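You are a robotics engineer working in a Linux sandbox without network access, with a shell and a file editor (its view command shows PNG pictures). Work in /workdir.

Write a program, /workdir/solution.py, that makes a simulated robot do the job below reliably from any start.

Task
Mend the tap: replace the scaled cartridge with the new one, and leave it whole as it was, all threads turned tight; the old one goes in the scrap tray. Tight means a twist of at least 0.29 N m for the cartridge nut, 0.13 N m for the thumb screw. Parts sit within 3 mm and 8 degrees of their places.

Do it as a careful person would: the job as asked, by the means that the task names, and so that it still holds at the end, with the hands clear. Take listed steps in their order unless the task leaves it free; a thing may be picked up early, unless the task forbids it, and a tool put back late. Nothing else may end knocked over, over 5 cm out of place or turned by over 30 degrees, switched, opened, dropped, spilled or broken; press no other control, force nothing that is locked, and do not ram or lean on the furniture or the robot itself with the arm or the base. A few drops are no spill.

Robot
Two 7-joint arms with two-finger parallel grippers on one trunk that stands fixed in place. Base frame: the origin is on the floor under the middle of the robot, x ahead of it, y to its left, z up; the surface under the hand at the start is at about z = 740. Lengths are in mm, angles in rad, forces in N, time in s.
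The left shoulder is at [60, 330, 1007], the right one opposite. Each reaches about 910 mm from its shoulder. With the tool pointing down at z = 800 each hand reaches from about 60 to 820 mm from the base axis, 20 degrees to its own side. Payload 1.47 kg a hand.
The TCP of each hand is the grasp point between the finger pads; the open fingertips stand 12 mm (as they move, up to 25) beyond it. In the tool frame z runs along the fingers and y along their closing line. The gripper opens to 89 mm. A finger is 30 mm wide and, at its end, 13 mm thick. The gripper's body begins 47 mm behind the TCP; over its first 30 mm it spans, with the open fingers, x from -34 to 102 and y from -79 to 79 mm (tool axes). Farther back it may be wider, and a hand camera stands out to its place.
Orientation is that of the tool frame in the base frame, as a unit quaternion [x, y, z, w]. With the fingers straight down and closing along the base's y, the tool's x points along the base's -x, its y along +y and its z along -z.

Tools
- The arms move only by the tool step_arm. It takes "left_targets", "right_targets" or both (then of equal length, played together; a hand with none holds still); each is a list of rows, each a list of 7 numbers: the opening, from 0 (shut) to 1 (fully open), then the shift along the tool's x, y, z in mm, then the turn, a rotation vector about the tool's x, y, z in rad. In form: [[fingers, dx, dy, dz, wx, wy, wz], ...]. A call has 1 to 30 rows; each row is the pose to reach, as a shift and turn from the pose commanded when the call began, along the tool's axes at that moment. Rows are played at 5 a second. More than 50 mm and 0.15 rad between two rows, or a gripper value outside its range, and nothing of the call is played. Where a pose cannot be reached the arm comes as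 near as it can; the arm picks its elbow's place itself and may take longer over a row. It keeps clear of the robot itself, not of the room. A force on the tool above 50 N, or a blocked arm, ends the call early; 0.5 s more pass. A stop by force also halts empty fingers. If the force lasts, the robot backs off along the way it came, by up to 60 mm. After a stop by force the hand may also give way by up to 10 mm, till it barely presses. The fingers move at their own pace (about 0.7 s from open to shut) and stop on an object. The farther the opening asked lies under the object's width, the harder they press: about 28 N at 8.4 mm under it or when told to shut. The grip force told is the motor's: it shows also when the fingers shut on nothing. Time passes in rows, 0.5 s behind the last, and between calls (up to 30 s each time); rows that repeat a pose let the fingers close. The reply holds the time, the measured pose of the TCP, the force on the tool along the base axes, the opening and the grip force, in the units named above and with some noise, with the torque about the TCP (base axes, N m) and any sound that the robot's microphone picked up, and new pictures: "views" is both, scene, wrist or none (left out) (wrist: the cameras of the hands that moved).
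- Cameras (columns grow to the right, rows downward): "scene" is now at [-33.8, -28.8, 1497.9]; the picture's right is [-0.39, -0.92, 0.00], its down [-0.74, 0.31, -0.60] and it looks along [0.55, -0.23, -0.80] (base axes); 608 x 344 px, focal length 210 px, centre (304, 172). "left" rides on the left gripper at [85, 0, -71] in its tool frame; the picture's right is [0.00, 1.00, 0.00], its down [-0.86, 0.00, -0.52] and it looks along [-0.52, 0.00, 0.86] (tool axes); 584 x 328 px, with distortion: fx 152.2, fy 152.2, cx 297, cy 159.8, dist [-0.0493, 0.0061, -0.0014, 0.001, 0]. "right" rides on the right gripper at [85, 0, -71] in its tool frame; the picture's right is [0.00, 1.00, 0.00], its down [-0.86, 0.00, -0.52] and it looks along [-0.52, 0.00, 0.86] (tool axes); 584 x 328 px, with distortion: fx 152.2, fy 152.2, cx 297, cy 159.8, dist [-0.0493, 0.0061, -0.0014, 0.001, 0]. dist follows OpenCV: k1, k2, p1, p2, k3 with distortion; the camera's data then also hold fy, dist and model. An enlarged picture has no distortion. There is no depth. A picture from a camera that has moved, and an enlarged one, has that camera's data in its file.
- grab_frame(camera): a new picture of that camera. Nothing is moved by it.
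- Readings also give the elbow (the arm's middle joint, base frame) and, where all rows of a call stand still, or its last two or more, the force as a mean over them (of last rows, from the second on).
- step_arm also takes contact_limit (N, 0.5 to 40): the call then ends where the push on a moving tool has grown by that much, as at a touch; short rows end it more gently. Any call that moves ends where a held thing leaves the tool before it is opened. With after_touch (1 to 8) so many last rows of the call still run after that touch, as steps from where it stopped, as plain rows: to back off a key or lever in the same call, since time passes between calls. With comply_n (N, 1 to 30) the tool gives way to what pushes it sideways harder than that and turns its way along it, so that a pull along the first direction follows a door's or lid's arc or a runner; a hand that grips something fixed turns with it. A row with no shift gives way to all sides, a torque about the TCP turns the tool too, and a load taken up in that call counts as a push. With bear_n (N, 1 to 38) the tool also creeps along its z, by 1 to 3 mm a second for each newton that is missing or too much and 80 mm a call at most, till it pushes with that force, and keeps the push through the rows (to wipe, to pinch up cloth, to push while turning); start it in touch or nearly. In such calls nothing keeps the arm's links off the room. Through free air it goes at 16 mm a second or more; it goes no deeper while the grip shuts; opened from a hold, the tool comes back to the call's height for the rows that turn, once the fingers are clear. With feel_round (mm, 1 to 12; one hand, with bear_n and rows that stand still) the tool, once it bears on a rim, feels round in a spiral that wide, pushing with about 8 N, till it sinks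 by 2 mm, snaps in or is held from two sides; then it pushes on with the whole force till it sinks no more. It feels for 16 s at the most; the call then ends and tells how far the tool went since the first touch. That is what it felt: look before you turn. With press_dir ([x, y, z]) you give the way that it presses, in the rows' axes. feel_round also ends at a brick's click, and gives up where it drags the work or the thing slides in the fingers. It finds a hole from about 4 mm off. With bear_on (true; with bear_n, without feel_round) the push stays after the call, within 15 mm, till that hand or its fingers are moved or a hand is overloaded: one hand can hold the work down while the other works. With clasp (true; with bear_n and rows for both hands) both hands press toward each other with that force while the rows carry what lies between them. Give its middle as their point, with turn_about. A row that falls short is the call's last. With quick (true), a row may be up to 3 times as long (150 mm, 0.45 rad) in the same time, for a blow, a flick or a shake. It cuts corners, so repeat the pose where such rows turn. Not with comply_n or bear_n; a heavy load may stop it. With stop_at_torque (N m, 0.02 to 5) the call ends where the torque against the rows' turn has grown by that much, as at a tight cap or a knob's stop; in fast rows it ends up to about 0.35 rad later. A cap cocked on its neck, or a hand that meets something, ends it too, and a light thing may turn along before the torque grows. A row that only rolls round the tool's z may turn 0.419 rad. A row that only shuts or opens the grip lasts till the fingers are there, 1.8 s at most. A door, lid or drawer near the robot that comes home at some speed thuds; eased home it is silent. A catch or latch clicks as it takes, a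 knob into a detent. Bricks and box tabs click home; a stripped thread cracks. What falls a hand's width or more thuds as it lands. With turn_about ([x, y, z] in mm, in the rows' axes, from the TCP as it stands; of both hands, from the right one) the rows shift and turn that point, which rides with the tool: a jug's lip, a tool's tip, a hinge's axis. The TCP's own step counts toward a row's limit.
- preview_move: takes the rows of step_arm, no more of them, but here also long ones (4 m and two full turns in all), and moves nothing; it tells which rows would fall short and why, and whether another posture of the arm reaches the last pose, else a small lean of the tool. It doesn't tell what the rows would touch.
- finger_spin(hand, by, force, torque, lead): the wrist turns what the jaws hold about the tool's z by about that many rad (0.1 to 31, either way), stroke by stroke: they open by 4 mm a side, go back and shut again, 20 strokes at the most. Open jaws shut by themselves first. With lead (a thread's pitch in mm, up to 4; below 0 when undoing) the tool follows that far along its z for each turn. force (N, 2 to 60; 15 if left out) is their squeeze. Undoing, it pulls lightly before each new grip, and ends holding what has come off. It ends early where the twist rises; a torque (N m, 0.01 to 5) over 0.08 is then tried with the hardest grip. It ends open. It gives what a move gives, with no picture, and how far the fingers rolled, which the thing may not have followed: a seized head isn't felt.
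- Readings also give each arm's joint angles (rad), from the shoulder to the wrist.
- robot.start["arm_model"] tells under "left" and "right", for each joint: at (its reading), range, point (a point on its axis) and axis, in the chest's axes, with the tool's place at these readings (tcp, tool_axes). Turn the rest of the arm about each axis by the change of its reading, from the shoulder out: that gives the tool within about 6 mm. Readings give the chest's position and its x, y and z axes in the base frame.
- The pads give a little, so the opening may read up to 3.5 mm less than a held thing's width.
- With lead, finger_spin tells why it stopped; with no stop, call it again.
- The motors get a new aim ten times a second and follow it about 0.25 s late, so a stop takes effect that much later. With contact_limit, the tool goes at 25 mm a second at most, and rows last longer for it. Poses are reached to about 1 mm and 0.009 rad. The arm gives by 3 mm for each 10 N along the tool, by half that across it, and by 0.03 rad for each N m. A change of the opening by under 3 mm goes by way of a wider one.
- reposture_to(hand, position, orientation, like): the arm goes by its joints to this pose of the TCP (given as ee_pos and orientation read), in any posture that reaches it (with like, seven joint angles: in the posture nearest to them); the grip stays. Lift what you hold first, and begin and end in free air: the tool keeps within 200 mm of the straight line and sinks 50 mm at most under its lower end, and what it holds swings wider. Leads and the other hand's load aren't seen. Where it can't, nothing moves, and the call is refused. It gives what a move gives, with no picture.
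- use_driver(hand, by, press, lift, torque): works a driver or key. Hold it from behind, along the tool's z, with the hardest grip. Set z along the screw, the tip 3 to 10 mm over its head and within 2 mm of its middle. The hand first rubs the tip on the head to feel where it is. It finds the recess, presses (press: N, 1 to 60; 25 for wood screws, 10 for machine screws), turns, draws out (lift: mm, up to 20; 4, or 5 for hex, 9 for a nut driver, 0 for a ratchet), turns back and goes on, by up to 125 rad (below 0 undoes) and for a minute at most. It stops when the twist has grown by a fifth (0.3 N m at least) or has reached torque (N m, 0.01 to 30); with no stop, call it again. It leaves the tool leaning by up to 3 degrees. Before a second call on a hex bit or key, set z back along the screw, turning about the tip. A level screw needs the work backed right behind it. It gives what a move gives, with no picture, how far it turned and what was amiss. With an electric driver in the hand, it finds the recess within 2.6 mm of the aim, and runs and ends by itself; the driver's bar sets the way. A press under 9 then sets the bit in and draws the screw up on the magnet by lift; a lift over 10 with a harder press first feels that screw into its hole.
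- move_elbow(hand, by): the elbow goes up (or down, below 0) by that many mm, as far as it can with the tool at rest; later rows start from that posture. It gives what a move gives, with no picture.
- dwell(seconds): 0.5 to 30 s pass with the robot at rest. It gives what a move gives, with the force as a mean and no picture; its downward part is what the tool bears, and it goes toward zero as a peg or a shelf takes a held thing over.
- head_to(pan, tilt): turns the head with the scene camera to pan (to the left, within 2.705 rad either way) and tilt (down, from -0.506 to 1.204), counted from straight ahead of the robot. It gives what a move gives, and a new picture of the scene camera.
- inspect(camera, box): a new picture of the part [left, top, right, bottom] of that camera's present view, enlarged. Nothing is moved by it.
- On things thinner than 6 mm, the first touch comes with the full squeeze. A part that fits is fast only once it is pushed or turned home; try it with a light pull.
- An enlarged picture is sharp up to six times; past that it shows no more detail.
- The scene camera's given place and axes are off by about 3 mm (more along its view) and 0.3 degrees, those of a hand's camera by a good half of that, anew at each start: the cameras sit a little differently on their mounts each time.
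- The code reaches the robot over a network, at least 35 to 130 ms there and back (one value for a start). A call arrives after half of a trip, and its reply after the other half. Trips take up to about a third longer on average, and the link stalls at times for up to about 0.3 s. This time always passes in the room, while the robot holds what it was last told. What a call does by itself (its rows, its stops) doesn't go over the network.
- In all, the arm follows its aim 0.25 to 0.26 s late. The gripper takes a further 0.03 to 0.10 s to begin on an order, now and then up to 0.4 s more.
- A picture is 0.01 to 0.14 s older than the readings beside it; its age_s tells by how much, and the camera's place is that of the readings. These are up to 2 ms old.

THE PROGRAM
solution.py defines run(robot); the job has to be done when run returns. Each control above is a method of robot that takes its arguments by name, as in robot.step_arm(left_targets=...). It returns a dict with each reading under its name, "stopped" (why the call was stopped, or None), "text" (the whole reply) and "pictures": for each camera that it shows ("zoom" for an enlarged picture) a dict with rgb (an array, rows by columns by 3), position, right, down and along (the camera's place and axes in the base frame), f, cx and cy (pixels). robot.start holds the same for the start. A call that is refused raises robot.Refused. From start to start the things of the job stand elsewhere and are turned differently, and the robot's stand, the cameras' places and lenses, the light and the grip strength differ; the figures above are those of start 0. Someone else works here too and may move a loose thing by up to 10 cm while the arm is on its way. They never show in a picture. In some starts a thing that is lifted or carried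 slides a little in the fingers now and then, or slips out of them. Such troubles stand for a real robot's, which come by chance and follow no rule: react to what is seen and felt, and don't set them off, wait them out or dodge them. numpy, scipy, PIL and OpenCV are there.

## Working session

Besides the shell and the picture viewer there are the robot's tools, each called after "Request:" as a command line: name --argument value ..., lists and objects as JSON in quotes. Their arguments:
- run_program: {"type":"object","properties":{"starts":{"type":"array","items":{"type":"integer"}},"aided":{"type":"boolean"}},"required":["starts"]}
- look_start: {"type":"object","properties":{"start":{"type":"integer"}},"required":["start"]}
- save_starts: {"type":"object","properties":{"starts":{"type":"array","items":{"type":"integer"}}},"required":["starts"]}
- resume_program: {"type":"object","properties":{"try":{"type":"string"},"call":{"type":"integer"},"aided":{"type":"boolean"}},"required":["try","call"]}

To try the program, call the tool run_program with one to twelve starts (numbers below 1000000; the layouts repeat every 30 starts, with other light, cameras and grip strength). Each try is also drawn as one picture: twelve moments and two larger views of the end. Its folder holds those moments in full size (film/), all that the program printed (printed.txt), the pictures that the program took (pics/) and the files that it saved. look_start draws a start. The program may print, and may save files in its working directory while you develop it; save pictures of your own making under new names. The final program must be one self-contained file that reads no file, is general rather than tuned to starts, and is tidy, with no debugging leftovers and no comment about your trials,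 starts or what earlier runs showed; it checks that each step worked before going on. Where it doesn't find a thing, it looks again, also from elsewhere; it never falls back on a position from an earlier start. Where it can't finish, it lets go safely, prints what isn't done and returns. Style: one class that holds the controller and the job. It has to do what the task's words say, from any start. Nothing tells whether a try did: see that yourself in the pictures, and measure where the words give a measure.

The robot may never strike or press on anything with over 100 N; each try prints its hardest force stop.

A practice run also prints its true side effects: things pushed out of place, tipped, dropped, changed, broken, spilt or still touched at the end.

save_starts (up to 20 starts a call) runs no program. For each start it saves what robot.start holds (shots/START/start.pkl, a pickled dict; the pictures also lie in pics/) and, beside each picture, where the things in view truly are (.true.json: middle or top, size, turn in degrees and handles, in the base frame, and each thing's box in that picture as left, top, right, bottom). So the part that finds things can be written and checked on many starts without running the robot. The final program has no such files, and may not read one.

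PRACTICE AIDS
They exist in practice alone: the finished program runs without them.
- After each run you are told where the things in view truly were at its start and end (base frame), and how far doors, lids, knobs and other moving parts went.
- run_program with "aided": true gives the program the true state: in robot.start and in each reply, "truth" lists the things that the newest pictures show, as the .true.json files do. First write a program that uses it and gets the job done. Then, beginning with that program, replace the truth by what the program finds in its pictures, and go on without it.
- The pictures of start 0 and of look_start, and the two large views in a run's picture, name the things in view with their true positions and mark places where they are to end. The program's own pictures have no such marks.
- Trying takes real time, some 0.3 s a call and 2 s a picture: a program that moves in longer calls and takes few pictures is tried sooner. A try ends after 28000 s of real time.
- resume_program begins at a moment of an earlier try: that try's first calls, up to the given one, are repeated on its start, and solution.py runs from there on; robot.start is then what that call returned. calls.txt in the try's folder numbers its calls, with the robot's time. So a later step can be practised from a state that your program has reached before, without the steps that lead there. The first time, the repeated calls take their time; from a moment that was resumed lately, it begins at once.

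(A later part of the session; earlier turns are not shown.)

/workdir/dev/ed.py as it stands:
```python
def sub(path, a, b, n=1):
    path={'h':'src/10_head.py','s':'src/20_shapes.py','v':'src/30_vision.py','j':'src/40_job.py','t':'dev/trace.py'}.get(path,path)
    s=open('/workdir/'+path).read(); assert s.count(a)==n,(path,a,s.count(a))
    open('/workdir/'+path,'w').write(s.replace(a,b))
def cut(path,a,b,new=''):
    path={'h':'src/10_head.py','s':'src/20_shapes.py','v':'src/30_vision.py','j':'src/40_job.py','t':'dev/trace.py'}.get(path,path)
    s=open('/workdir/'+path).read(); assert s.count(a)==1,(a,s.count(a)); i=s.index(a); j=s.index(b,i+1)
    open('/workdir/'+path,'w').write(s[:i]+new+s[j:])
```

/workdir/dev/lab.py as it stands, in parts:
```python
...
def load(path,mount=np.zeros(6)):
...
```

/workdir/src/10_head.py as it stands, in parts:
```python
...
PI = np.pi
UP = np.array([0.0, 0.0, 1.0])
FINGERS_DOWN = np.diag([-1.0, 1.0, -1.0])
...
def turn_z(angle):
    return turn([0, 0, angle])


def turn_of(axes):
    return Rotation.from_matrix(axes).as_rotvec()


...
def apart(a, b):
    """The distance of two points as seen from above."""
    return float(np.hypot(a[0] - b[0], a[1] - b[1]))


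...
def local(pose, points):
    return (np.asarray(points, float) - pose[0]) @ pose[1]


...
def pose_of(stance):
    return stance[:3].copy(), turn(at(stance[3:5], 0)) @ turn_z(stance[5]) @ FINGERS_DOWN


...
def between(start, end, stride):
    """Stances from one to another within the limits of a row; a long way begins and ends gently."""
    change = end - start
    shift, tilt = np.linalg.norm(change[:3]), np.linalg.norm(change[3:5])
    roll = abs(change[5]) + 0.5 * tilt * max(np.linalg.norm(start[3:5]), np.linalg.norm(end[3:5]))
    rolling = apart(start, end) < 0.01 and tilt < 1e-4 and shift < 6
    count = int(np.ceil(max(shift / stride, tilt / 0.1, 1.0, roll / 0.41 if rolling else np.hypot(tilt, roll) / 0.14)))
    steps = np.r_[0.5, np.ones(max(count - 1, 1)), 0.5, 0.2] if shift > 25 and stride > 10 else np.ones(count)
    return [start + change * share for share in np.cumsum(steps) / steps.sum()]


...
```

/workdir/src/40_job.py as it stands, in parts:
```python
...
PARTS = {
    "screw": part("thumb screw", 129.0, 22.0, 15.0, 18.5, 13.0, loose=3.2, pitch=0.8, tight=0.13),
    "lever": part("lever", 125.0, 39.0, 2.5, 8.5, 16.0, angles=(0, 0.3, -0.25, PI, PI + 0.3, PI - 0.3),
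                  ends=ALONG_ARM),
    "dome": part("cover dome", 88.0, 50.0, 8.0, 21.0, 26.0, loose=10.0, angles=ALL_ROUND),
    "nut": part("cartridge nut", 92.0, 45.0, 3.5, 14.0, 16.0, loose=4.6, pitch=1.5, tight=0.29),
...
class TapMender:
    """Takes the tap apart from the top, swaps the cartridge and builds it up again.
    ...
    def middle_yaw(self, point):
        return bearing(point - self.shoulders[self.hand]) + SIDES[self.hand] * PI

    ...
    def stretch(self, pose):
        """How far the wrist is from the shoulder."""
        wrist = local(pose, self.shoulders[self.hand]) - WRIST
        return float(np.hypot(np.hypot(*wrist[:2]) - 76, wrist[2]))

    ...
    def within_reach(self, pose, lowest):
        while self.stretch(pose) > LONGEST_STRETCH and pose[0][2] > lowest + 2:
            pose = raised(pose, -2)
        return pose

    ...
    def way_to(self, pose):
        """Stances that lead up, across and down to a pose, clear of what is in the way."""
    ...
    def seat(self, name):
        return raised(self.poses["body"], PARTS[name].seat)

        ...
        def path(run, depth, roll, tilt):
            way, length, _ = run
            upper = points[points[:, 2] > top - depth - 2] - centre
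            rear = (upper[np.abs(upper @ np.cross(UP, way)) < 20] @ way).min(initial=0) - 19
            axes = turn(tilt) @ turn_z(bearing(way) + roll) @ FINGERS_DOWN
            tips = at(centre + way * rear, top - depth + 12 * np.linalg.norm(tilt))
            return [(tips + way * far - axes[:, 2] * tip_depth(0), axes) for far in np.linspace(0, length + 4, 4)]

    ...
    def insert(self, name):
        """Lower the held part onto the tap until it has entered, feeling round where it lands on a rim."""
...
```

```bash
cd /workdir; cat > dev/t60.py <<'EOF'
exec(open('/workdir/dev/off.py').read())
import glob,os
np.set_printoptions(precision=3,suppress=True,linewidth=200)
fs=sorted(glob.glob('/workdir/runs/043_start2041/pics/*_zoom.json'),key=lambda f:int(os.path.basename(f)[:-10]))
for f in fs[-40:]:
    d=json.load(open(f)); print(os.path.basename(f),d['position'],d['right'])
R=SimpleNamespace(Refused=KeyError,start=pickle.load(open(f'/workdir/shots/{2041%30}/start.pkl','rb')))
job=TapMender(R); job.hand='left'
job.poses['body']=(np.array([647.,-50,740]),turn_z(PI)); job.poses.update({n:job.seat(n) for n in PARTS if n!='old'})
job.state['left_width']=88.7
print(job.shoulders)
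tap=job.poses['body']
goal=job.within_reach((tap[0]+UP*270,turn_z(job.middle_yaw(tap[0]))@FINGERS_DOWN),job.table+200)
print(goal[0],job.stretch(goal))
for yaw in (-2.6,-1.3,0,1.3,2.6):
  for z in (935,945,960):
    job.aims['left']=np.r_[647.1,-50.1,z,0.001,0.001,job.middle_yaw(tap[0])+yaw]
    st=[job.aims['left']]+job.way_to(goal)
    bad=[]
    for i,(a,b) in enumerate(zip(st,st[1:])):
        A,B=pose_of(a),pose_of(b); w=turn_of(A[1].T@B[1]); s=local(A,B[0])
        if np.linalg.norm(w)>0.15 and (np.abs(s).max()>1e-6 or np.abs(w[:2]).max()>1e-6): bad.append((i+1,s,w))
    print(yaw,z,job.stretch(pose_of(job.aims['left'])),len(st),bad[:2])
EOF
python3 dev/t60.py
```

```text
398_zoom.json [624.1, 31.6, 1003.5] [0.9673, 0.2537, -0.0012]
447_zoom.json [639.1, 33.5, 1008.3] [0.9965, 0.0833, 0.0028]
458_zoom.json [561.8, -47.7, 994.9] [0.03, 0.9996, 0.0004]
460_zoom.json [675.6, -130.6, 996.5] [-0.9402, -0.3407, 0.0017]
462_zoom.json [716.9, -96.2, 1014.8] [-0.5415, -0.8407, -0.0016]
464_zoom.json [718.2, -95.8, 1008.1] [-0.542, -0.8404, -0.0017]
497_zoom.json [624.7, 31.3, 1004.3] [0.9668, 0.2556, -0.0014]
541_zoom.json [614.4, 28.6, 1007.0] [0.9248, 0.3807, 0.0002]
551_zoom.json [560.9, -49.3, 994.8] [-0.0006, 1.0, 0.0068]
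553_zoom.json [716.9, -97.7, 1012.8] [-0.5463, -0.8376, -0.0028]
555_zoom.json [717.5, -96.7, 1007.7] [-0.5469, -0.8372, -0.0033]
589_zoom.json [625.0, 33.0, 1005.2] [0.9677, 0.252, -0.0018]
632_zoom.json [615.1, 29.0, 1007.2] [0.929, 0.37, 0.0014]
643_zoom.json [561.7, -49.3, 995.4] [-0.0013, 1.0, -0.0011]
645_zoom.json [717.4, -95.5, 1013.3] [-0.5425, -0.8401, -0.0001]
647_zoom.json [718.0, -95.3, 1006.6] [-0.5431, -0.8397, -0.0001]
681_zoom.json [624.7, 32.8, 1004.2] [0.9681, 0.2506, -0.0038]
724_zoom.json [613.9, 28.7, 1006.8] [0.9282, 0.3721, -0.0026]
734_zoom.json [561.0, -51.1, 995.5] [-0.0035, 1.0, -0.0001]
736_zoom.json [674.6, -131.5, 995.3] [-0.9411, -0.3383, -0.0014]
738_zoom.json [675.9, -130.4, 1006.8] [-0.9414, -0.3374, -0.0014]
774_zoom.json [558.2, 169.3, 899.9] [0.8074, 0.59, -0.0011]
775_zoom.json [558.3, 169.3, 899.9] [0.8074, 0.59, -0.001]
782_zoom.json [557.3, 168.5, 895.1] [0.8039, 0.5947, -0.0007]
784_zoom.json [717.5, -95.4, 1013.2] [-0.5415, -0.8407, 0.0019]
786_zoom.json [561.9, -51.4, 996.2] [-0.0248, 0.9997, -0.0038]
788_zoom.json [675.5, -128.8, 997.9] [-0.9408, -0.339, -0.0025]
790_zoom.json [710.6, 6.5, 996.7] [0.6639, -0.7478, -0.0036]
796_zoom.json [562.5, -49.9, 989.1] [0.0021, 1.0, 0.0004]
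805_zoom.json [560.1, -48.8, 994.9] [-0.0001, 1.0, -0.0014]
807_zoom.json [716.7, -95.0, 1013.7] [-0.5405, -0.8414, -0.0032]
809_zoom.json [680.7, 56.2, 895.1] [-0.5411, -0.841, -0.0008]
816_zoom.json [623.6, 31.6, 1003.2] [0.9678, 0.2518, -0.002]
872_zoom.json [667.4, 32.6, 1007.0] [0.9692, -0.2463, 0.0]
882_zoom.json [561.6, -51.0, 995.0] [-0.0011, 1.0, -0.0006]
884_zoom.json [675.7, -130.6, 994.8] [-0.9393, -0.3433, 0.0009]
886_zoom.json [717.4, -95.8, 1013.9] [-0.5412, -0.8409, -0.0]
888_zoom.json [718.0, -96.0, 1007.7] [-0.5416, -0.8407, 0.0004]
921_zoom.json [624.7, 31.8, 1004.3] [0.9677, 0.2519, 0.0001]
963_zoom.json [610.5, 28.7, 1007.4] [0.907, 0.4211, 0.0]
{'left': array([  60. ,  329.9, 1007.2]), 'right': array([  60. , -330.1, 1007.2])}
[647. -50. 942.] 649.1844926084478
-2.6 935 647.7494843535022 12 []
-2.6 945 650.5209385571208 12 []
-2.6 960 654.9424684880181 12 []
-1.3 935 647.7494843535022 9 []
-1.3 945 650.5209385571208 9 []
-1.3 960 654.9424684880181 9 []
0 935 647.7494843535022 4 []
0 945 650.5209385571208 4 []
0 960 654.9424684880181 4 []
1.3 935 647.7494843535021 9 []
1.3 945 650.5209385571208 9 []
1.3 960 654.9424684880181 9 []
2.6 935 647.7494843535022 12 []
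2.6 945 650.5209385571209 12 []
2.6 960 654.9424684880182 12 []
```

```bash
cd /workdir; cp solution.py sol_final_a.py; cp -r src src_bak10; cat > solution.py <<'EOF'
def run(robot):
    for dz in (0.3, 0.5, 0.8, 1.0, 1.5, 2.0, 3.0, 4.0, 5.0, 5.8):
        for name, row in (("z", [1, 0, 0, -dz, 0, 0, 0.3]), ("x", [1, dz, 0, 0, 0, 0, 0.3]), ("tilt", [1, 0, 0, 0, dz / 100, 0, 0.3])):
            try:
                robot.step_arm(left_targets=[row], views="none")
                robot.step_arm(left_targets=[[1, 0, 0, 0, 0, 0, -0.3]], views="none")
                print(name, dz, "ok", end="; ")
            except robot.Refused as e:
                print(name, dz, "REFUSED", end="; ")
        print()
EOF
cat dev/slips.py; cat dev/drops.py; cat dev/drop.py dev/drop3.py
```

```text
import glob,re,numpy as np
for f in sorted(glob.glob('/workdir/runs/0*/log.txt')):
    L=open(f).read().split('\n'); tap=None
    for i,l in enumerate(L):
        m=re.search(r'< calibrate None \(\[\s*([-\d.]+)\s+([-\d.]+)',l)
        if m: tap=np.array([float(m[1]),float(m[2])])
        if 'left the tool' in l and ' . ' in l:
            p=re.search(r' ([lr]) \[\s*([-\d.]+)\s+([-\d.]+)\s+([-\d.]+)\s*\]',l); row=re.search(r'row (\d+)',l); n=re.search(r'\. (\d+)',l)
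            nm=next((re.search(r"the ([a-z ]+) slipped",x) for x in L[i:i+4] if 'slipped' in x),None)
            if not nm or not p: continue
            key=nm[1].split()[-1]; key={'cartridge':nm[1].split()[0]}.get(key,key)
            q=next((re.search(r'< locate \(\[\s*([-\d.]+)\s+([-\d.]+)\s+([-\d.]+)\s*\] ln([\d.]+)',x) or 'LOST' for x in L[i:] if '< locate' in x or '! locate' in x),'?')
            P=np.array([float(p[k]) for k in(2,3,4)])
            print(f.split('/')[3],key,'z%.0f'%(P[2]-740),'rel',(P[:2]-tap).round() if tap is not None else '', 'row',row and row[1],'/',n and n[1], q if isinstance(q,str) else 'moved %.0f ln %s z%.0f'%(np.hypot(float(q[1])-P[0],float(q[2])-P[1]),q[4],float(q[3])-740))
import glob,re,sys,numpy as np
for f in sorted(glob.glob(f'/workdir/runs/{sys.argv[1]}_*/log.txt')):
    for l in open(f):
        m=re.search(r'^\s*(\d+)\s+DROP (\w+) from \[([^\]]*)\] to \[([^\]]*)\] tilt (\d+) tap \[([^\]]*)\]',l)
        if m:
            a,b,t=(np.array(m[i].replace(',',' ').split(),float) for i in (3,4,6))
            print(f.split('/')[3][9:],m[1],m[2],(a-t).round().astype(int),'->',(b-t).round().astype(int),'tilt',m[5],'moved %d'%np.hypot(*(b-a)[:2]))


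G.limit = 2100; G.rng = np.random.default_rng(); G.dropped = {}; G.chance = 0.02
_play = TapMender.play
def play(self, stances, **guards):
    if self.held and not guards and len(stances) > 4 and G.dropped.get(self.held, 0) < 1 and self.state["t"] < 1300:
        hit = np.flatnonzero(G.rng.random(min(len(stances), 27)) < G.chance)
        if len(hit):
            k = hit[0]; G.dropped[self.held] = G.dropped.get(self.held, 0) + 1; name = self.held
            batch = (list(stances) + stances[-1:] * 3)[:k + 2]; rows = self.rows(batch)
            for row in rows[k:]: row[0] = (PARTS[name].width + 8) / FULL_OPENING
            self.call("step_arm", **{f"{self.hand}_targets": rows}, views="none"); self.follow(batch[-1], True)
            self.call("dwell", seconds=1.5)
            note(self.robot.grab_frame(camera='scene')); t = G.truth[TRUE[name]]
            log('DROP', name, 'from', place(self.tool(), self.grasp[0]), 'to', t['centre'], 'tilt', t['tilt'], 'tap', self.poses['body'][0])
            self.openings[self.hand] = 0.001; self.lose_part()
    return _play(self, stances, **guards)
TapMender.play = play

G.chance = 0.012; G.caught = set()
_lift = TapMender.lift
def lift(self):
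    name = self.held
    if name in ("nut", "dome", "lever") and self.on_tap(self.tool()[0]) and name not in G.caught and G.rng.random() < {"nut": 0.7}.get(name, 0.25):
        G.caught.add(name); top = self.clear_over(pose_of(self.aims[self.hand]), 15)
        up = G.rng.uniform(8, 20) if name != "dome" else G.rng.uniform(22, 36)
        self.shift(up=up if name != "lever" else up / 2, stride=6); self.held = None
        self.grip(PARTS[name].width + 8); self.shift(up=G.rng.uniform(0, 8) + (10 if name != "dome" else 0)); self.grip(0); self.held = name
        log('CATCH', name, self.reading('width')); print('CATCH', name, self.reading('width'))
        self.move(top, stride=6, contact_limit=35)
    return _lift(self)
TapMender.lift = lift
```

Request:
run_program --starts '[1]' --aided true

```text
start 1: the program ran to its end; ended at 32 s after 50 calls; force stops 0; side effects: none; picture: runs/044_start1/film.png
truly, at the start (base frame, mm): new cartridge middle [623.0, 206.0, 787.0], turned -179.0 degrees; tap lever middle [613.0, -50.0, 873.0], turned -90.0 degrees; cover dome middle [647.0, -50.0, 846.0], turned -90.0 degrees; thumb screw middle [647.0, -50.0, 881.0], turned -90.0 degrees; scrap top [671.0, -237.0, 744.0], turned -107.0 degrees; tap kit board middle [605.0, 182.0, 754.0], turned -60.0 degrees; mixer tap middle [612.0, -50.0, 790.0], turned -90.0 degrees
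truly, at the end (base frame, mm): new cartridge middle [623.0, 206.0, 787.0], turned -179.0 degrees; tap lever middle [613.0, -50.0, 873.0], turned -90.0 degrees; cover dome middle [647.0, -50.0, 846.0], turned -90.0 degrees; thumb screw middle [647.0, -50.0, 881.0], turned -90.0 degrees; scrap top [671.0, -237.0, 744.0], turned -107.0 degrees; tap kit board middle [605.0, 182.0, 754.0], turned -60.0 degrees; mixer tap middle [612.0, -50.0, 790.0], turned -90.0 degrees
z 0.3 ok; x 0.3 ok; tilt 0.3 ok; 
z 0.5 ok; x 0.5 ok; tilt 0.5 ok; 
z 0.8 ok; x 0.8 ok; tilt 0.8 ok; 
z 1.0 ok; x 1.0 ok; tilt 1.0 ok; 
z 1.5 ok; x 1.5 ok; tilt 1.5 ok; 
z 2.0 REFUSED; x 2.0 REFUSED; tilt 2.0 ok; 
z 3.0 REFUSED; x 3.0 REFUSED; tilt 3.0 ok; 
z 4.0 REFUSED; x 4.0 REFUSED; tilt 4.0 ok; 
z 5.0 REFUSED; x 5.0 REFUSED; tilt 5.0 ok; 
z 5.8 REFUSED; x 5.8 REFUSED; tilt 5.8 ok;
```

```bash
cd /workdir; cp sol_final_a.py solution.py; cmp solution.py <(cat src/*.py) && echo restored
```

```text
restored
```

```bash
cd /workdir; python3 - <<'EOF'
import sys; sys.path.insert(0,'dev')
from ed import *
sub('h','rolling = apart(start, end) < 0.01 and tilt < 1e-4 and shift < 6','rolling = apart(start, end) < 0.01 and tilt < 1e-4 and shift < 3 * roll',1)
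EOF
grep -n "rolling =" src/*.py; python3 dev/slips.py | sort -k2,2 -s | cut -c1-110; echo; python3 dev/drops.py '0*' | sort -k3,3 -s | awk '$3=="nut"||$3=="screw"||$3=="dome"' | cut -c1-100
```

```text
src/10_head.py:121:    rolling = apart(start, end) < 0.01 and tilt < 1e-4 and shift < 3 * roll
src/40_job.py:241:        rolling = clear_height(low, rolled, low[2] if self.held else least, [7])
030_start67 dome z190 rel [-165.   46.] row 9 / 21 LOST
033_start85 dome z52 rel [-151. -194.] row 6 / 6 moved 43 ln 1.58 z26
035_start113 dome z103 rel [-149.  120.] row 22 / 26 moved 54 ln 3.11 z35
035_start114 dome z158 rel [-13.   0.] row 5 / 8 moved 13 ln 0.00 z89
037_start127 dome z120 rel [-121.   66.] row 9 / 14 moved 53 ln 3.12 z36
041_start163 dome z110 rel [-14. 176.] row 10 / 27 moved 80 ln 3.12 z36
030_start65 lever z161 rel [ -31. -134.] row 11 / 15 moved 131 ln 3.14 z16
031_start76 lever z192 rel [ -28. -116.] row 8 / 10 moved 52 ln 0.09 z1
031_start80 lever z178 rel [-2. -0.] row 5 / 5 moved 3 ln 0.17 z133
041_start155 lever z84 rel [ 98. 455.] row 9 / 13 moved 126 ln 0.13 z2
019_start4 new z158 rel [ 33. 158.] row 20 / 26 moved 152 ln 1.63 z23
019_start4 new z117 rel [-171. -148.] row 7 / 7 moved 41 ln 1.56 z16
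029_start1001 new z168 rel [-98. 388.] row 18 / 30 moved 12 ln 1.57 z18
032_start2003 new z174 rel [-89. 282.] row 21 / 30 moved 73 ln 0.00 z0
032_start2008 new z173 rel [-48. 152.] row 15 / 22 moved 120 ln 0.00 z0
033_start90 new z172 rel [  7. 236.] row 8 / 18 moved 136 ln 1.58 z17
033_start94 new z170 rel [-193.  180.] row 14 / 26 moved 2 ln 0.00 z0
034_start104 new z179 rel [166. 291.] row 8 / 30 moved 3 ln 0.00 z-1
034_start99 new z150 rel [-106.  271.] row 8 / 20 moved 29 ln 0.00 z14
034_start99 new z174 rel [-96. 266.] row 11 / 22 LOST
035_start113 new z131 rel [-103.  322.] row 18 / 25 moved 76 ln 1.58 z17
037_start2012 new z130 rel [-115.  129.] row 13 / 22 moved 23 ln 0.00 z-0
041_start163 new z128 rel [-45.  83.] row 19 / 24 moved 129 ln 0.00 z13
031_start78 nut z77 rel [-165.  -60.] row 23 / 23 moved 1 ln 0.00 z0
032_start2002 nut z184 rel [-166.  -61.] row 11 / 24 LOST
032_start2008 nut z78 rel [-164.  -59.] row 2 / 11 moved 15 ln 0.00 z2
032_start2009 nut z73 rel [-165.  -61.] row 7 / 25 moved 1 ln 0.00 z-1
033_start91 nut z64 rel [-97. -98.] row 5 / 30 moved 17 ln 0.00 z0
034_start104 nut z194 rel [-42. 427.] row 29 / 30 moved 94 ln 3.12 z35
034_start104 nut z92 rel [-68. 284.] row 13 / 23 moved 35 ln 0.00 z12
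034_start104 nut z182 rel [-41. 307.] row 10 / 28 moved 1 ln 3.13 z36
034_start104 nut z94 rel [-185.  -61.] row 16 / 25 moved 159 ln 0.00 z-0
035_start109 nut z123 rel [-170. -248.] row 28 / 30 LOST
035_start113 nut z91 rel [-13. 393.] row 21 / 23 moved 156 ln 3.14 z21
035_start113 nut z94 rel [ 13. 311.] row 11 / 24 moved 81 ln 0.00 z-0
035_start115 nut z144 rel [ -3. 427.] row 20 / 24 moved 113 ln 0.52 z12
037_start2021 nut z126 rel [-139.  -55.] row 13 / 21 moved 27 ln 0.00 z0
039_start142 nut z95 rel [-88. 449.] row 7 / 10 moved 78 ln 0.00 z1
039_start142 nut z83 rel [ -3. 170.] row 20 / 24 moved 133 ln 0.00 z14
039_start144 nut z125 rel [ -80. -110.] row 14 / 19 moved 43 ln 3.13 z22
039_start144 nut z52 rel [ -63. -141.] row 3 / 3 moved 18 ln 3.13 z23
039_start146 nut z78 rel [-84. 444.] row 22 / 22 moved 21 ln 0.00 z0
041_start155 nut z77 rel [-165.  -77.] row 12 / 18 moved 8 ln 0.00 z0
041_start160 nut z190 rel [-193.   14.] row 14 / 27 moved 21 ln 0.00 z1
041_start160 nut z120 rel [-190.   -8.] row 11 / 22 moved 4 ln 0.00 z1
041_start164 nut z58 rel [-158.  195.] row 9 / 15 moved 59 ln 1.59 z23
030_start61 old z173 rel [  15. -118.] row 8 / 16 moved 90 ln 1.59 z19
019_start1 screw z191 rel [-39. 149.] row 19 / 27 moved 191 ln 3.13 z25
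030_start65 screw z79 rel [-82. 225.] row 10 / 16 moved 2 ln 0.00 z17
030_start66 screw z205 rel [-30.  32.] row 26 / 29 moved 78 ln 3.09 z25
030_start70 screw z152 rel [-51. 170.] row 14 / 17 moved 2 ln 0.00 z17
031_start76 screw z69 rel [-31. 186.] row 3 / 7 moved 0 ln 0.00 z17
031_start80 screw z205 rel [-105.  109.] row 21 / 28 moved 106 ln 1.52 z10
034_start98 screw z89 rel [-122.  203.] row 7 / 24 moved 0 ln 0.00 z16
035_start109 screw z118 rel [-151.  158.] row 14 / 17 moved 66 ln 0.97 z15
037_start126 screw z111 rel [-41.  67.] row 17 / 18 moved 59 ln 3.13 z24
038_start136 screw z93 rel [ 1. 74.] row 16 / 16 moved 37 ln 3.13 z24
041_start160 screw z109 rel [-48. 166.] row 11 / 18 moved 5 ln 0.00 z17

1 285 dome [-145  -78  173] -> [-114  -65  107] tilt 0 moved 33
10 284 dome [-12   7 154] -> [  0   0 106] tilt 0 moved 13
12 285 dome [-121 -134   41] -> [-123 -146   17] tilt 0 moved 12
16 648 dome [ -30 -134  108] -> [ -29 -136   18] tilt 0 moved 2
19 264 dome [-150   45  153] -> [-135   45   17] tilt 0 moved 15
6 270 dome [-150   45   95] -> [-151   40   18] tilt 0 moved 4
29 822 dome [-150  -43   75] -> [-150  -43   18] tilt 0 moved 0
35 269 dome [ -2 -12 166] -> [  0   0 106] tilt 0 moved 12
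38 259 dome [-60  18 165] -> [-267   69   17] tilt 161 moved 213
45 552 dome [  0  -1 152] -> [  0   0 105] tilt 0 moved 1
47 590 dome [-119 -224  124] -> [-122 -224   17] tilt 0 moved 2
61 1293 dome [  0  -1 154] -> [  0   0 106] tilt 0 moved 0
62 920 dome [-165   58  100] -> [-168   62   18] tilt 0 moved 4
63 694 dome [  0   0 128] -> [  1  -6 122] tilt 19 moved 5
65 391 dome [-54  42 163] -> [-10   6 122] tilt 31 moved 56
66 928 dome [-167  -74   37] -> [-178  -79   18] tilt 0 moved 12
67 260 dome [  0   2 150] -> [  0   0 107] tilt 0 moved 2
69 272 dome [-151  -89  151] -> [-153  -94   18] tilt 0 moved 5
71 200 dome [-85  50 166] -> [-46 104  18] tilt 180 moved 66
72 233 dome [-165  -60   45] -> [-165  -60   18] tilt 0 moved 0
74 512 dome [-151   92  164] -> [-150   90   17] tilt 0 moved 1
76 603 dome [-135  106  161] -> [-145  109   17] tilt 0 moved 11
77 460 dome [-22 -34 165] -> [ -7  -2 123] tilt 23 moved 34
80 380 dome [-164  -76   21] -> [-160  -71   18] tilt 0 moved 5
81 280 dome [-166  -60   97] -> [-165  -57   18] tilt 0 moved 2
82 199 dome [-41 -54 167] -> [ -6 -10 123] tilt 31 moved 56
85 236 dome [-125   58  164] -> [-167   72   18] tilt 180 moved 44
87 674 dome [  0   0 153] -> [  0   0 107] tilt 0 moved 0
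90 234 dome [-164   75   50] -> [-164   76   18] tilt 0 moved 1
91 362 dome [-151   90   97] -> [-148   89   18] tilt 0 moved 3
92 240 dome [-94  32 166] -> [-74 214  32] tilt 180 moved 182
94 364 dome [  1   0 161] -> [  0   0 107] tilt 0 moved 1
95 1269 dome [-135  105  101] -> [-129   94   17] tilt 0 moved 13
96 577 dome [-164  -73   76] -> [-154  -61   18] tilt 0 moved 15
107 951 dome [-73 -32  87] -> [-43 -96  18] tilt 180 moved 70
98 827 dome [-73   1  97] -> [-58 108  18] tilt 180 moved 107
110 799 dome [-30 -53 166] -> [-266 -200   12] tilt 90 moved 277
111 881 dome [-58 -99  54] -> [-60 -98  18] tilt 0 moved 1
113 852 dome [-58 100 161] -> [ 5 56 42] tilt 90 moved 76
114 611 dome [  1   0 161] -> [  0   0 107] tilt 0 moved 1
117 671 dome [-58 100  76] -> [-66 100  26] tilt 25 moved 8
118 971 dome [-146   54  166] -> [-118   48   18] tilt 0 moved 28
120 923 dome [  0   0 124] -> [  1   4 123] tilt 12 moved 3
131 613 dome [-47  82  90] -> [  7 140  24] tilt 90 moved 79
132 864 dome [ -3  -6 167] -> [ -65 -115   25] tilt 90 moved 125
134 228 dome [-49  84 126] -> [-47 101  18] tilt 0 moved 17
141 244 dome [-164  -60   25] -> [-165  -58   18] tilt 0 moved 1
142 223 dome [-48 -82  57] -> [ -50 -169   18] tilt 180 moved 87
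144 339 dome [-76 107  92] -> [-12 111  18] tilt 0 moved 63
148 264 dome [-145  -63   91] -> [-111  -70   18] tilt 0 moved 35
150 626 dome [-20  34 165] -> [-29  65  34] tilt 0 moved 32
153 492 dome [-101   56   73] -> [-141  -32   25] tilt 90 moved 97
155 780 dome [  1   0 124] -> [  0   0 106] tilt 0 moved 0
156 619 dome [-159  -76   92] -> [-161  -85   17] tilt 0 moved 9
157 323 dome [-130   63   89] -> [-107   34   25] tilt 90 moved 37
160 1152 dome [-114 -190   90] -> [-145 -251   18] tilt 0 moved 67
161 293 dome [-57  99 165] -> [-31  41  34] tilt 180 moved 64
162 229 dome [-164  -59   23] -> [-165  -59   17] tilt 0 moved 0
163 1001 dome [-47  82 161] -> [  4 198  25] tilt 90 moved 126
10 381 nut [-108 -121  149] -> [-119 -188   10] tilt 180 moved 67
12 361 nut [-180   30  139] -> [-131   70   10] tilt 180 moved 62
13 510 nut [-150 -135   40] -> [-150 -136   11] tilt 0 moved 1
19 522 nut [-105 -136  142] -> [ -91 -152   10] tilt 0 moved 20
21 395 nut [-63  20 157] -> [  0   0 107] tilt 0 moved 65
6 352 nut [ -61 -150   92] -> [  13 -138   11] tilt 0 moved 74
9 313 nut [-150   60   21] -> [-147   74   11] tilt 0 moved 14
27 387 nut [-165   91   30] -> [-164   93   10] tilt 0 moved 2
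28 321 nut [-150   45   22] -> [-153   44   11] tilt 0 moved 3
29 642 nut [-25 -32 163] -> [-68 -62  22] tilt 38 moved 52
33 305 nut [ -60 -150   97] -> [ -61 -147   11] tilt 0 moved 2
35 375 nut [-152  -45  126] -> [-135    1   10] tilt 180 moved 49
45 811 nut [-108 -136  115] -> [-112 -143   10] tilt 0 moved 8
61 967 nut [-180   -1   22] -> [-178   -1   11] tilt 0 moved 2
63 446 nut [-11  -5 164] -> [  3   0 114] tilt 15 moved 15
64 406 nut [-180   15  152] -> [-456  -10 -684] tilt 180 moved 277
65 492 nut [-165  -61   22] -> [-165  -49   10] tilt 0 moved 11
66 769 nut [-203   22  164] -> [-179  -22   11] tilt 0 moved 50
67 358 nut [-164  -44  151] -> [-164  -41   11] tilt 0 moved 2
68 364 nut [-181  -29  166] -> [-180  -29   11] tilt 0 moved 1
69 367 nut [  0   0 165] -> [  0   0 107] tilt 0 moved 0
72 457 nut [-162   46   48] -> [-164   44   11] tilt 0 moved 2
73 343 nut [-12  -1 163] -> [  0   0 107] tilt 0 moved 11
74 270 nut [-165  -61  150] -> [-182  -68   10] tilt 0 moved 18
76 468 nut [-165  -75   36] -> [-165  -80   10] tilt 0 moved 4
77 574 nut [  2   0 160] -> [  0   0 107] tilt 0 moved 2
78 734 nut [-108  -40  165] -> [-142  -59   11] tilt 0 moved 38
80 646 nut [ -1   0 133] -> [ -1   0 115] tilt 9 moved 0
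81 473 nut [-181   44   43] -> [-177   55   10] tilt 0 moved 11
82 294 nut [-166  -59  151] -> [-174  -45   11] tilt 0 moved 16
84 345 nut [-18 -36 164] -> [  0   0 108] tilt 0 moved 40
86 346 nut [-165  -58   49] -> [-167  -58   11] tilt 0 moved 2
87 894 nut [-179  -29  142] -> [-182  -29   11] tilt 0 moved 2
89 576 nut [-166  -60   63] -> [-166  -60   11] tilt 0 moved 0
90 667 nut [-154  -56  163] -> [-165  -58   11] tilt 0 moved 11
91 716 nut [-104 -106  163] -> [-97 -97  11] tilt 0 moved 11
92 634 nut [-164  -61   24] -> [-166  -60   11] tilt 0 moved 2
93 329 nut [  1   1 160] -> [  0   0 106] tilt 0 moved 1
95 1034 nut [-150  -90   50] -> [-152  -91   10] tilt 0 moved 2
96 426 nut [-167   60  158] -> [-148   70   11] tilt 0 moved 22
100 335 nut [  1 -57 115] -> [ -14 -103   23] tilt 90 moved 48
101 568 nut [-94 -26  87] -> [   9 -487 -729] tilt 177 moved 472
103 490 nut [-109   -2   88] -> [-106  -29   10] tilt 180 moved 27
104 580 nut [ -8 -48  95] -> [ -13 -113   11] tilt 180 moved 65
106 382 nut [-56 -19  87] -> [-37 -85  20] tilt 148 moved 68
107 644 nut [-68 -26  88] -> [-53 -82  22] tilt 144 moved 57
108 463 nut [-82  -5  87] -> [ -5 -85  20] tilt 149 moved 110
109 336 nut [-165   46  124] -> [-197  118   20] tilt 151 moved 79
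110 407 nut [-164   46   50] -> [-161   43   10] tilt 0 moved 4
111 297 nut [-36  66 126] -> [  9 149  11] tilt 180 moved 94
112 499 nut [-82 -48 158] -> [-135  -17   11] tilt 180 moved 61
113 405 nut [ 4 84 56] -> [  0 133  11] tilt 180 moved 49
115 400 nut [47 82 56] -> [40 64 22] tilt 34 moved 19
116 502 nut [-82 -47  58] -> [ -469 -1202  -717] tilt 90 moved 1217
117 507 nut [-167  -60   14] -> [-171  -61   10] tilt 0 moved 4
118 1074 nut [  0 -12 164] -> [  0   0 107] tilt 0 moved 12
120 444 nut [  0   0 151] -> [  0   0 106] tilt 0 moved 0
130 419 nut [-28 -53 163] -> [-167 -269   11] tilt 180 moved 256
131 959 nut [-38  64 146] -> [-32  81  22] tilt 38 moved 17
132 354 nut [-31  50 164] -> [-17  91  19] tilt 154 moved 42
134 593 nut [-172  -72   61] -> [-212  -53   11] tilt 0 moved 44
135 1080 nut [-65 -36 163] -> [-100  -58   11] tilt 0 moved 41
142 479 nut [-119  -63   89] -> [-126  -91   10] tilt 180 moved 28
144 504 nut [-166  240   71] -> [-109  139   11] tilt 180 moved 115
146 822 nut [-38  66 145] -> [-36 130  10] tilt 180 moved 63
148 380 nut [ 10  -6 164] -> [  0   0 107] tilt 0 moved 11
150 466 nut [-166  -60   54] -> [-164  -64   10] tilt 0 moved 4
151 392 nut [-88   2 163] -> [-50   0  81] tilt 8 moved 38
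153 981 nut [  0   0 128] -> [  0   0 107] tilt 0 moved 0
157 772 nut [-83 -48  60] -> [-230  -97   11] tilt 0 moved 154
158 380 nut [-147  -61  126] -> [-102  -60   10] tilt 0 moved 45
163 816 nut [ 0 74 94] -> [-1 81 22] tilt 37 moved 6
164 683 nut [-37  65 120] -> [-37 122  20] tilt 152 moved 56
165 551 nut [  6  -9 164] -> [  0   0 107] tilt 0 moved 10
10 724 screw [  0   0 153] -> [ 16 -12 156] tilt 155 moved 20
16 756 screw [-19 120 153] -> [37 93 11] tilt 90 moved 62
18 197 screw [-98 224  46] -> [-97 224  29] tilt 0 moved 0
19 700 screw [-67  71 152] -> [-59  93  10] tilt 90 moved 23
2 194 screw [-158  209  153] -> [ 73 516  11] tilt 90 moved 383
21 208 screw [-150  155   47] -> [-149  155   29] tilt 0 moved 1
27 170 screw [-60 155  52] -> [-177  181   10] tilt 90 moved 119
28 814 screw [-103  175   39] -> [-104  174   29] tilt 0 moved 0
31 204 screw [-40 148 152] -> [ 30 124  11] tilt 90 moved 74
35 1329 screw [-86 224  74] -> [-84 224  28] tilt 0 moved 2
37 180 screw [-46  82 168] -> [-69  88  10] tilt 90 moved 24
38 171 screw [-122  203   47] -> [-122  203   30] tilt 0 moved 0
41 173 screw [-16  63 168] -> [276 298  11] tilt 90 moved 374
45 261 screw [-35  86 166] -> [-43  84   7] tilt 56 moved 7
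61 1394 screw [-38 152  37] -> [-39 152  29] tilt 0 moved 1
62 162 screw [-60  81 169] -> [-190   28   12] tilt 180 moved 140
63 152 screw [-139  216   45] -> [-165  192   25] tilt 180 moved 35
65 752 screw [-84 225  37] -> [-84 225  28] tilt 0 moved 0
66 149 screw [-25  31 166] -> [  0   0 145] tilt 0 moved 39
69 788 screw [-58 198 148] -> [-46 178  25] tilt 90 moved 23
72 152 screw [-138  146   52] -> [-140  145   29] tilt 0 moved 2
75 261 screw [-71 179  62] -> [-716  610 -730] tilt 90 moved 775
76 723 screw [-29 187  75] -> [-104  152   10] tilt 90 moved 82
77 306 screw [ -8  12 168] -> [  0   0 145] tilt 0 moved 14
79 159 screw [-10   9 168] -> [  0   0 144] tilt 0 moved 13
80 901 screw [-94 -11 158] -> [ -90 -333 -728] tilt 180 moved 322
82 800 screw [-92 228 125] -> [-45 107  12] tilt 180 moved 129
83 161 screw [-46  46 169] -> [ -58  -47 -730] tilt 90 moved 93
87 1134 screw [-63 153  39] -> [-63 154  29] tilt 0 moved 0
88 172 screw [-103  174  109] -> [-236   58   11] tilt 90 moved 176
90 874 screw [-71 171  38] -> [-70 172  29] tilt 0 moved 1
91 183 screw [-37 151 115] -> [-39 151  29] tilt 0 moved 1
93 168 screw [-136  211  166] -> [-215   94   10] tilt 90 moved 141
94 874 screw [-93 232 125] -> [-92 231  29] tilt 0 moved 1
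95 173 screw [-84 224 132] -> [-74 196  24] tilt 90 moved 30
96 871 screw [-136  170   38] -> [-136  170   29] tilt 0 moved 0
100 165 screw [-83 -48  57] -> [-157  -41   11] tilt 90 moved 74
102 165 screw [-108   39  114] -> [-108   39   13] tilt 0 moved 0
105 634 screw [  0  40 134] -> [ 3 61 29] tilt 180 moved 21
108 903 screw [-19 -58  40] -> [-18 -59  29] tilt 0 moved 1
113 1256 screw [-153  155   66] -> [-164  191   26] tilt 180 moved 37
114 252 screw [ -1  75 155] -> [ 56 127  12] tilt 180 moved 77
116 168 screw [-66 158  77] -> [-52 157  15] tilt 120 moved 14
117 806 screw [-63 155  36] -> [-63 154  28] tilt 0 moved 1
118 180 screw [-103  173   76] -> [-59 196  25] tilt 90 moved 49
119 174 screw [-43 167  46] -> [ 33 252  24] tilt 90 moved 113
130 176 screw [-49 170  83] -> [ 11 120  12] tilt 180 moved 78
131 171 screw [ 0 75 55] -> [ 46 128  11] tilt 180 moved 70
132 1102 screw [-38  65 147] -> [-474  220 -683] tilt 90 moved 462
134 1083 screw [-1 78 69] -> [ 29 110  12] tilt 180 moved 43
136 881 screw [-170   70   83] -> [-178    1   11] tilt 90 moved 69
138 187 screw [-97 224  48] -> [-120  203   26] tilt 180 moved 32
139 172 screw [-48  75  83] -> [-38  67  29] tilt 0 moved 13
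140 1030 screw [-21  34 166] -> [-211   80   12] tilt 180 moved 195
143 177 screw [-38  65 167] -> [107 155  12] tilt 180 moved 170
145 176 screw [-31  50 167] -> [  86  532 -676] tilt 180 moved 495
148 181 screw [-103  174   46] -> [-103  174   29] tilt 0 moved 0
150 774 screw [-10  16 163] -> [-90  28  11] tilt 180 moved 81
152 182 screw [-38  65  91] -> [-20  66  28] tilt 90 moved 17
153 1187 screw [ -2   0 153] -> [  0   0 145] tilt 0 moved 1
156 180 screw [-86 116  69] -> [-92  55  11] tilt 180 moved 61
158 862 screw [-123  203   39] -> [-122  203   28] tilt 0 moved 0
159 172 screw [-48 129  78] -> [-54 128  12] tilt 180 moved 5
160 180 screw [-48 172  47] -> [-49 171  29] tilt 0 moved 1
161 986 screw [-1 74 94] -> [-25 129  11] tilt 180 moved 59
165 1241 screw [-71 177  67] -> [-71 179  29] tilt 0 moved 1
```

```bash
cd /workdir; sed -n 136,292p solution.py
```

```text
    """Points on the faces of a block."""
    lines = [np.linspace(a, b, max(2, int(np.ceil((b - a) / spacing)) + 1)) for a, b in zip(low, high)]
    points = np.stack(np.meshgrid(*lines), -1).reshape(-1, 3)
    return points[np.any(np.isclose(points, low) | np.isclose(points, high), axis=1)]


def circle(radius, z, spacing, least):
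    angles = np.linspace(0, 2 * PI, max(least, int(2 * PI * radius / spacing)), endpoint=False)
    return np.array([level(angle) * radius + UP * z for angle in angles])


def shape(drums=(), blocks=(), rings=(), lines=(), spots=(), spacing=1.5, footprint=None, dullness=1.0):
    """Sample the edges and the coloured surfaces of a thing.

    drums: (radius, low, high, colour), about the axis; blocks: (low corner, high corner, colour);
    rings: (x, y, z, radius); lines: (from, to); spots: (radius, z, colour), on level faces;
    footprint: a block that has the green mat about it; dullness: by how much its edges are fainter than most.
    """
    points, tangents, patches = [], [], []
    for x, y, z, radius in rings:
        ring = circle(radius, 0, spacing, 12)
        points += list(ring + [x, y, z])
        tangents += list(np.cross(UP, ring) / radius)
    for start, end in np.array(lines, float).reshape(-1, 2, 3):
        length = np.linalg.norm(end - start)
        count = max(2, int(length / spacing))
        points += [start + (end - start) * (i + 0.5) / count for i in range(count)]
        tangents += [(end - start) / length] * count
    for radius, low, high, colour in drums:
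        heights = np.linspace(low, high, max(3, int((high - low) / 4) + 2))[1:-1]
        wall = circle(radius, 0, 4, 8)
        patches += [(wall + UP * z, wall / radius, colour) for z in heights]
    for low, high, colour in blocks:
        faces = grid_on(low, high, min(3 * spacing, np.sort(np.subtract(high, low))[1] / 3))
        normals = np.isclose(faces, high) * 1.0 - np.isclose(faces, low)
        flat = np.abs(normals).sum(1) == 1
        patches.append((faces[flat], normals[flat], colour))
    patches += [(circle(radius, z, 4, 8), UP, colour) for radius, z, colour in spots]
    skin = [(point, normal, colour) for patch, normals, colour in patches if colour
            for point, normal in zip(*np.broadcast_arrays(patch, normals))]
    points, surround = np.array(points), np.zeros((0, 3))
    if footprint:
        surround = grid_on(at(footprint[0], 0) - [9, 9, 1], at(footprint[1], 0) + [9, 9, 1], 12)
        outside = np.any(np.abs(surround - np.clip(surround, *footprint)) > 8, axis=1)
        surround = surround[(surround[:, 2] > 0) & outside] - UP
    middle = (points.min(0) + points.max(0)) / 2
    extremes = np.concatenate([points, *(grid_on(low, high, 1e3) for low, high, _ in blocks)])
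    return SimpleNamespace(
        drums=[drum[:3] for drum in drums], blocks=[block[:2] for block in blocks], spacing=spacing,
        points=points, tangents=np.array(tangents), middle=middle, size=np.linalg.norm(extremes - middle, axis=1).max(),
        skin=np.reshape([entry[0] for entry in skin], (-1, 3)), colours=np.array([entry[2] for entry in skin], str),
        normals=np.reshape([entry[1] for entry in skin], (-1, 3)), extremes=extremes, surround=surround,
        dullness=dullness)


def rims(*pairs):
    return [(0, 0, z, radius) for radius, z in pairs]


def outline(low, high, z):
    corners = [(low[0], low[1], z), (high[0], low[1], z), (high[0], high[1], z), (low[0], high[1], z)]
    return [(corners[i - 1], corners[i]) for i in range(4)]


def frame(low, high):
    uprights = [((x, y, low[2]), (x, y, high[2])) for x in (low[0], high[0]) for y in (low[1], high[1])]
    return outline(low, high, low[2]) + outline(low, high, high[2]) + uprights


STEM = (-4.4, -4.4, 51.0), (4.4, 4.4, 66.0)
KEY = (17.0, -2.5, 18.0), (19.8, 2.5, 33.0)
LEVER_ARM = (19.0, -8.4, 9.0), (87.0, 8.4, 15.7)
LEVER_HOLE = (-4.8, -4.8), (4.8, 4.8)
LEVER_HOOKED = np.array([4.5, 0.0, 12.0]), turn_y(0.93)
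LEVER_DOTS = [(33.9, y, 15.8, 2.0) for y in (-4.0, 4.0)]
PLATE = (-44.6, -69.6, 0.0), (74.5, 69.6, 15.0)
SPOUT = ((0.0, -11.0, 38.0), (60.0, 11.0, 68.5)), ((60.0, -11.0, 42.0), (115.0, 11.0, 78.0))
BOLTS = np.array([(x, y, 18.3) for x in (-31.4, 60.7) for y in (-56.0, 56.0)])
BOARD = (-110.0, -85.0, 0.0), (110.0, 85.0, 13.0)
TRAY = (-58.5, -48.5, 0.0), (58.5, 48.5, 30.0)
LEAFLET = (-3.0, -210.0, 0.0), (0.0, 210.0, 297.0)
LEAFLET_LEAN = 0.47
SOCKET_ON_BOARD = np.array([72.0, -37.6, 14.0])
SCREW_IN_SOCKET = 2.0


def cartridge(body, trim, dullness):
    return shape(drums=[(17.0, 0.0, 7.0, trim), (17.0, 7.0, 37.3, body), (12.0, 37.3, 51.0, body)],
                 blocks=[(*STEM, trim), (*KEY, None)], lines=frame(*STEM),
                 rings=rims((17.0, 0.5), (17.0, 7.0), (16.8, 37.2), (12.0, 37.3), (11.7, 50.8), (2.6, 66.0)),
                 spots=[(14.5, 37.3, body), (9.0, 51.0, body)], dullness=dullness)


def tray():
    (x0, y0, _), (x1, y1, top) = TRAY
    walls = [((x0, y0, 0), (x1, y1, 4)), ((x0, y0, 0), (x0 + 2, y1, top)), ((x1 - 2, y0, 0), (x1, y1, top)),
             ((x0, y0, 0), (x1, y0 + 2, top)), ((x0, y1 - 2, 0), (x1, y1, top))]
    return shape(blocks=[(*wall, "red") for wall in walls], lines=outline(*TRAY, top) + outline(*TRAY, 0),
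                 spacing=4.0)


SHAPES = {
    "screw": shape(drums=[(2.5, 0.0, 13.3, None), (11.0, 13.3, 23.0, "dark"), (9.5, 23.0, 25.0, None)],
                   rings=rims((2.5, 0.0), (11.0, 13.4), (11.0, 22.9), (7.0, 25.0)),
                   spots=[(4.0, 25.0, "pale"), (8.5, 25.0, "dark"), (7.0, 13.3, "dark")], spacing=1.0),
    "lever": shape(drums=[(20.9, 0.0, 14.1, "metal"), (18.5, 14.1, 17.0, None)], blocks=[(*LEVER_ARM, "metal")],
                   rings=rims((20.9, 0.0), (20.9, 14.1), (18.5, 17.0)) + LEVER_DOTS,
                   lines=outline(*LEVER_HOLE, 17.0) + outline(*LEVER_HOLE, 0.0) + frame(*LEVER_ARM),
                   spots=[(14.0, 17.0, "metal"), (14.0, 0.0, "metal")]),
    "dome": shape(drums=[(25.0, 0.0, 29.6, "metal"), (20.3, 29.6, 34.2, None), (13.0, 34.2, 35.6, None)],
                  rings=rims((25.0, 0.0), (23.3, 0.0), (25.0, 29.6), (20.3, 34.2), (12.8, 35.6)),
                  spots=[(16.5, 35.2, "metal")]),
    "nut": shape(drums=[(22.7, 0.0, 21.0, None), (21.7, 21.0, 22.0, None)],
                 rings=rims((22.7, 0.2), (20.0, 0.0), (22.7, 21.0), (21.7, 22.0), (12.6, 22.0)),
                 spots=[(15.5, 22.0, "brass"), (19.0, 22.0, "brass")]),
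    "new": cartridge("blue", "pale", 1.15),
    "old": cartridge("brass", "brass", 1.35),
    "socket": shape(drums=[(6.2, 0.0, 14.6, None)], rings=rims((6.2, 0.0), (6.2, 14.6), (3.2, 14.6)), spacing=0.7),
    "board": shape(blocks=[(*BOARD, "wood")], lines=frame(*BOARD), spacing=6.0, footprint=BOARD),
    "tray": tray(),
    "leaflet": shape(blocks=[(*LEAFLET, "pale")], lines=frame(*LEAFLET), spacing=10.0),
    "body": shape(drums=[(25.0, 15.0, 88.0, None), (20.0, 88.0, 101.0, None)],
                  blocks=[(*PLATE, "metal"), *((*block, None) for block in SPOUT)],
                  rings=[(*bolt, 5.6) for bolt in BOLTS], lines=frame(*PLATE), spacing=2.5, footprint=PLATE),
}
STEM_SHAPE = shape(blocks=[(*STEM, None)], lines=frame(*STEM), spacing=0.7)
KEY_SHAPE = shape(blocks=[(*KEY, "pale")], lines=frame(*KEY), spacing=0.7)
TOP_MARKS = {"lever": shape(rings=LEVER_DOTS, spacing=0.7), "dome": shape(rings=rims((12.8, 35.6))),
             "nut": shape(rings=rims((12.6, 22.0)))}


def distance_to(solid, points):
    """How far points, in the thing's axes, lie outside it; below 0 within."""
    gaps = [np.stack([np.hypot(points[:, 0], points[:, 1]) - radius,
                      np.maximum(low - points[:, 2], points[:, 2] - high)], 1) for radius, low, high in solid.drums]
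    gaps += [np.maximum(np.subtract(low, points), np.subtract(points, high)) for low, high in solid.blocks]
    return np.min([np.linalg.norm(np.maximum(gap, 0), axis=1) + np.minimum(gap.max(1), 0) for gap in gaps], axis=0)


def finger_blocks(opening):
    """The fingers and their links as blocks in tool axes."""
    half, tip, blocks = opening / 2, tip_depth(opening), []
    for near, far, low, high in ((half, half + 14, tip - 45, tip), (half + 2, half + 22, tip - 45, tip - 14),
                                 (half + 2, half + 34, -75, tip - 32)):
        blocks += [((-15, near, low), (15, far, high)), ((-15, -far, low), (15, -near, high))]
    return blocks


@lru_cache(maxsize=None)
def hand_shape(opening):
    """The fingers, the gripper's body, the camera, the box opposite, the wrist and the outer links, in tool axes."""
    fingers = finger_blocks(opening)
    bulk = [((-34, -47, -125), (34, 47, -47)), ((30, -22, -120), (102, 22, -50)), ((-58, -19, -122), (-30, 19, -79)),
            ((-48, -48, -250), (48, 48, -120)), ((-12, 52, -90), (12, 79, -34)), ((-12, -79, -90), (12, -52, -34))]
    points = np.concatenate([grid_on(*block, 7.5) for block in fingers] + [grid_on(*block, 14) for block in bulk])
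    return SimpleNamespace(drums=[], blocks=fingers + bulk, points=points)
```

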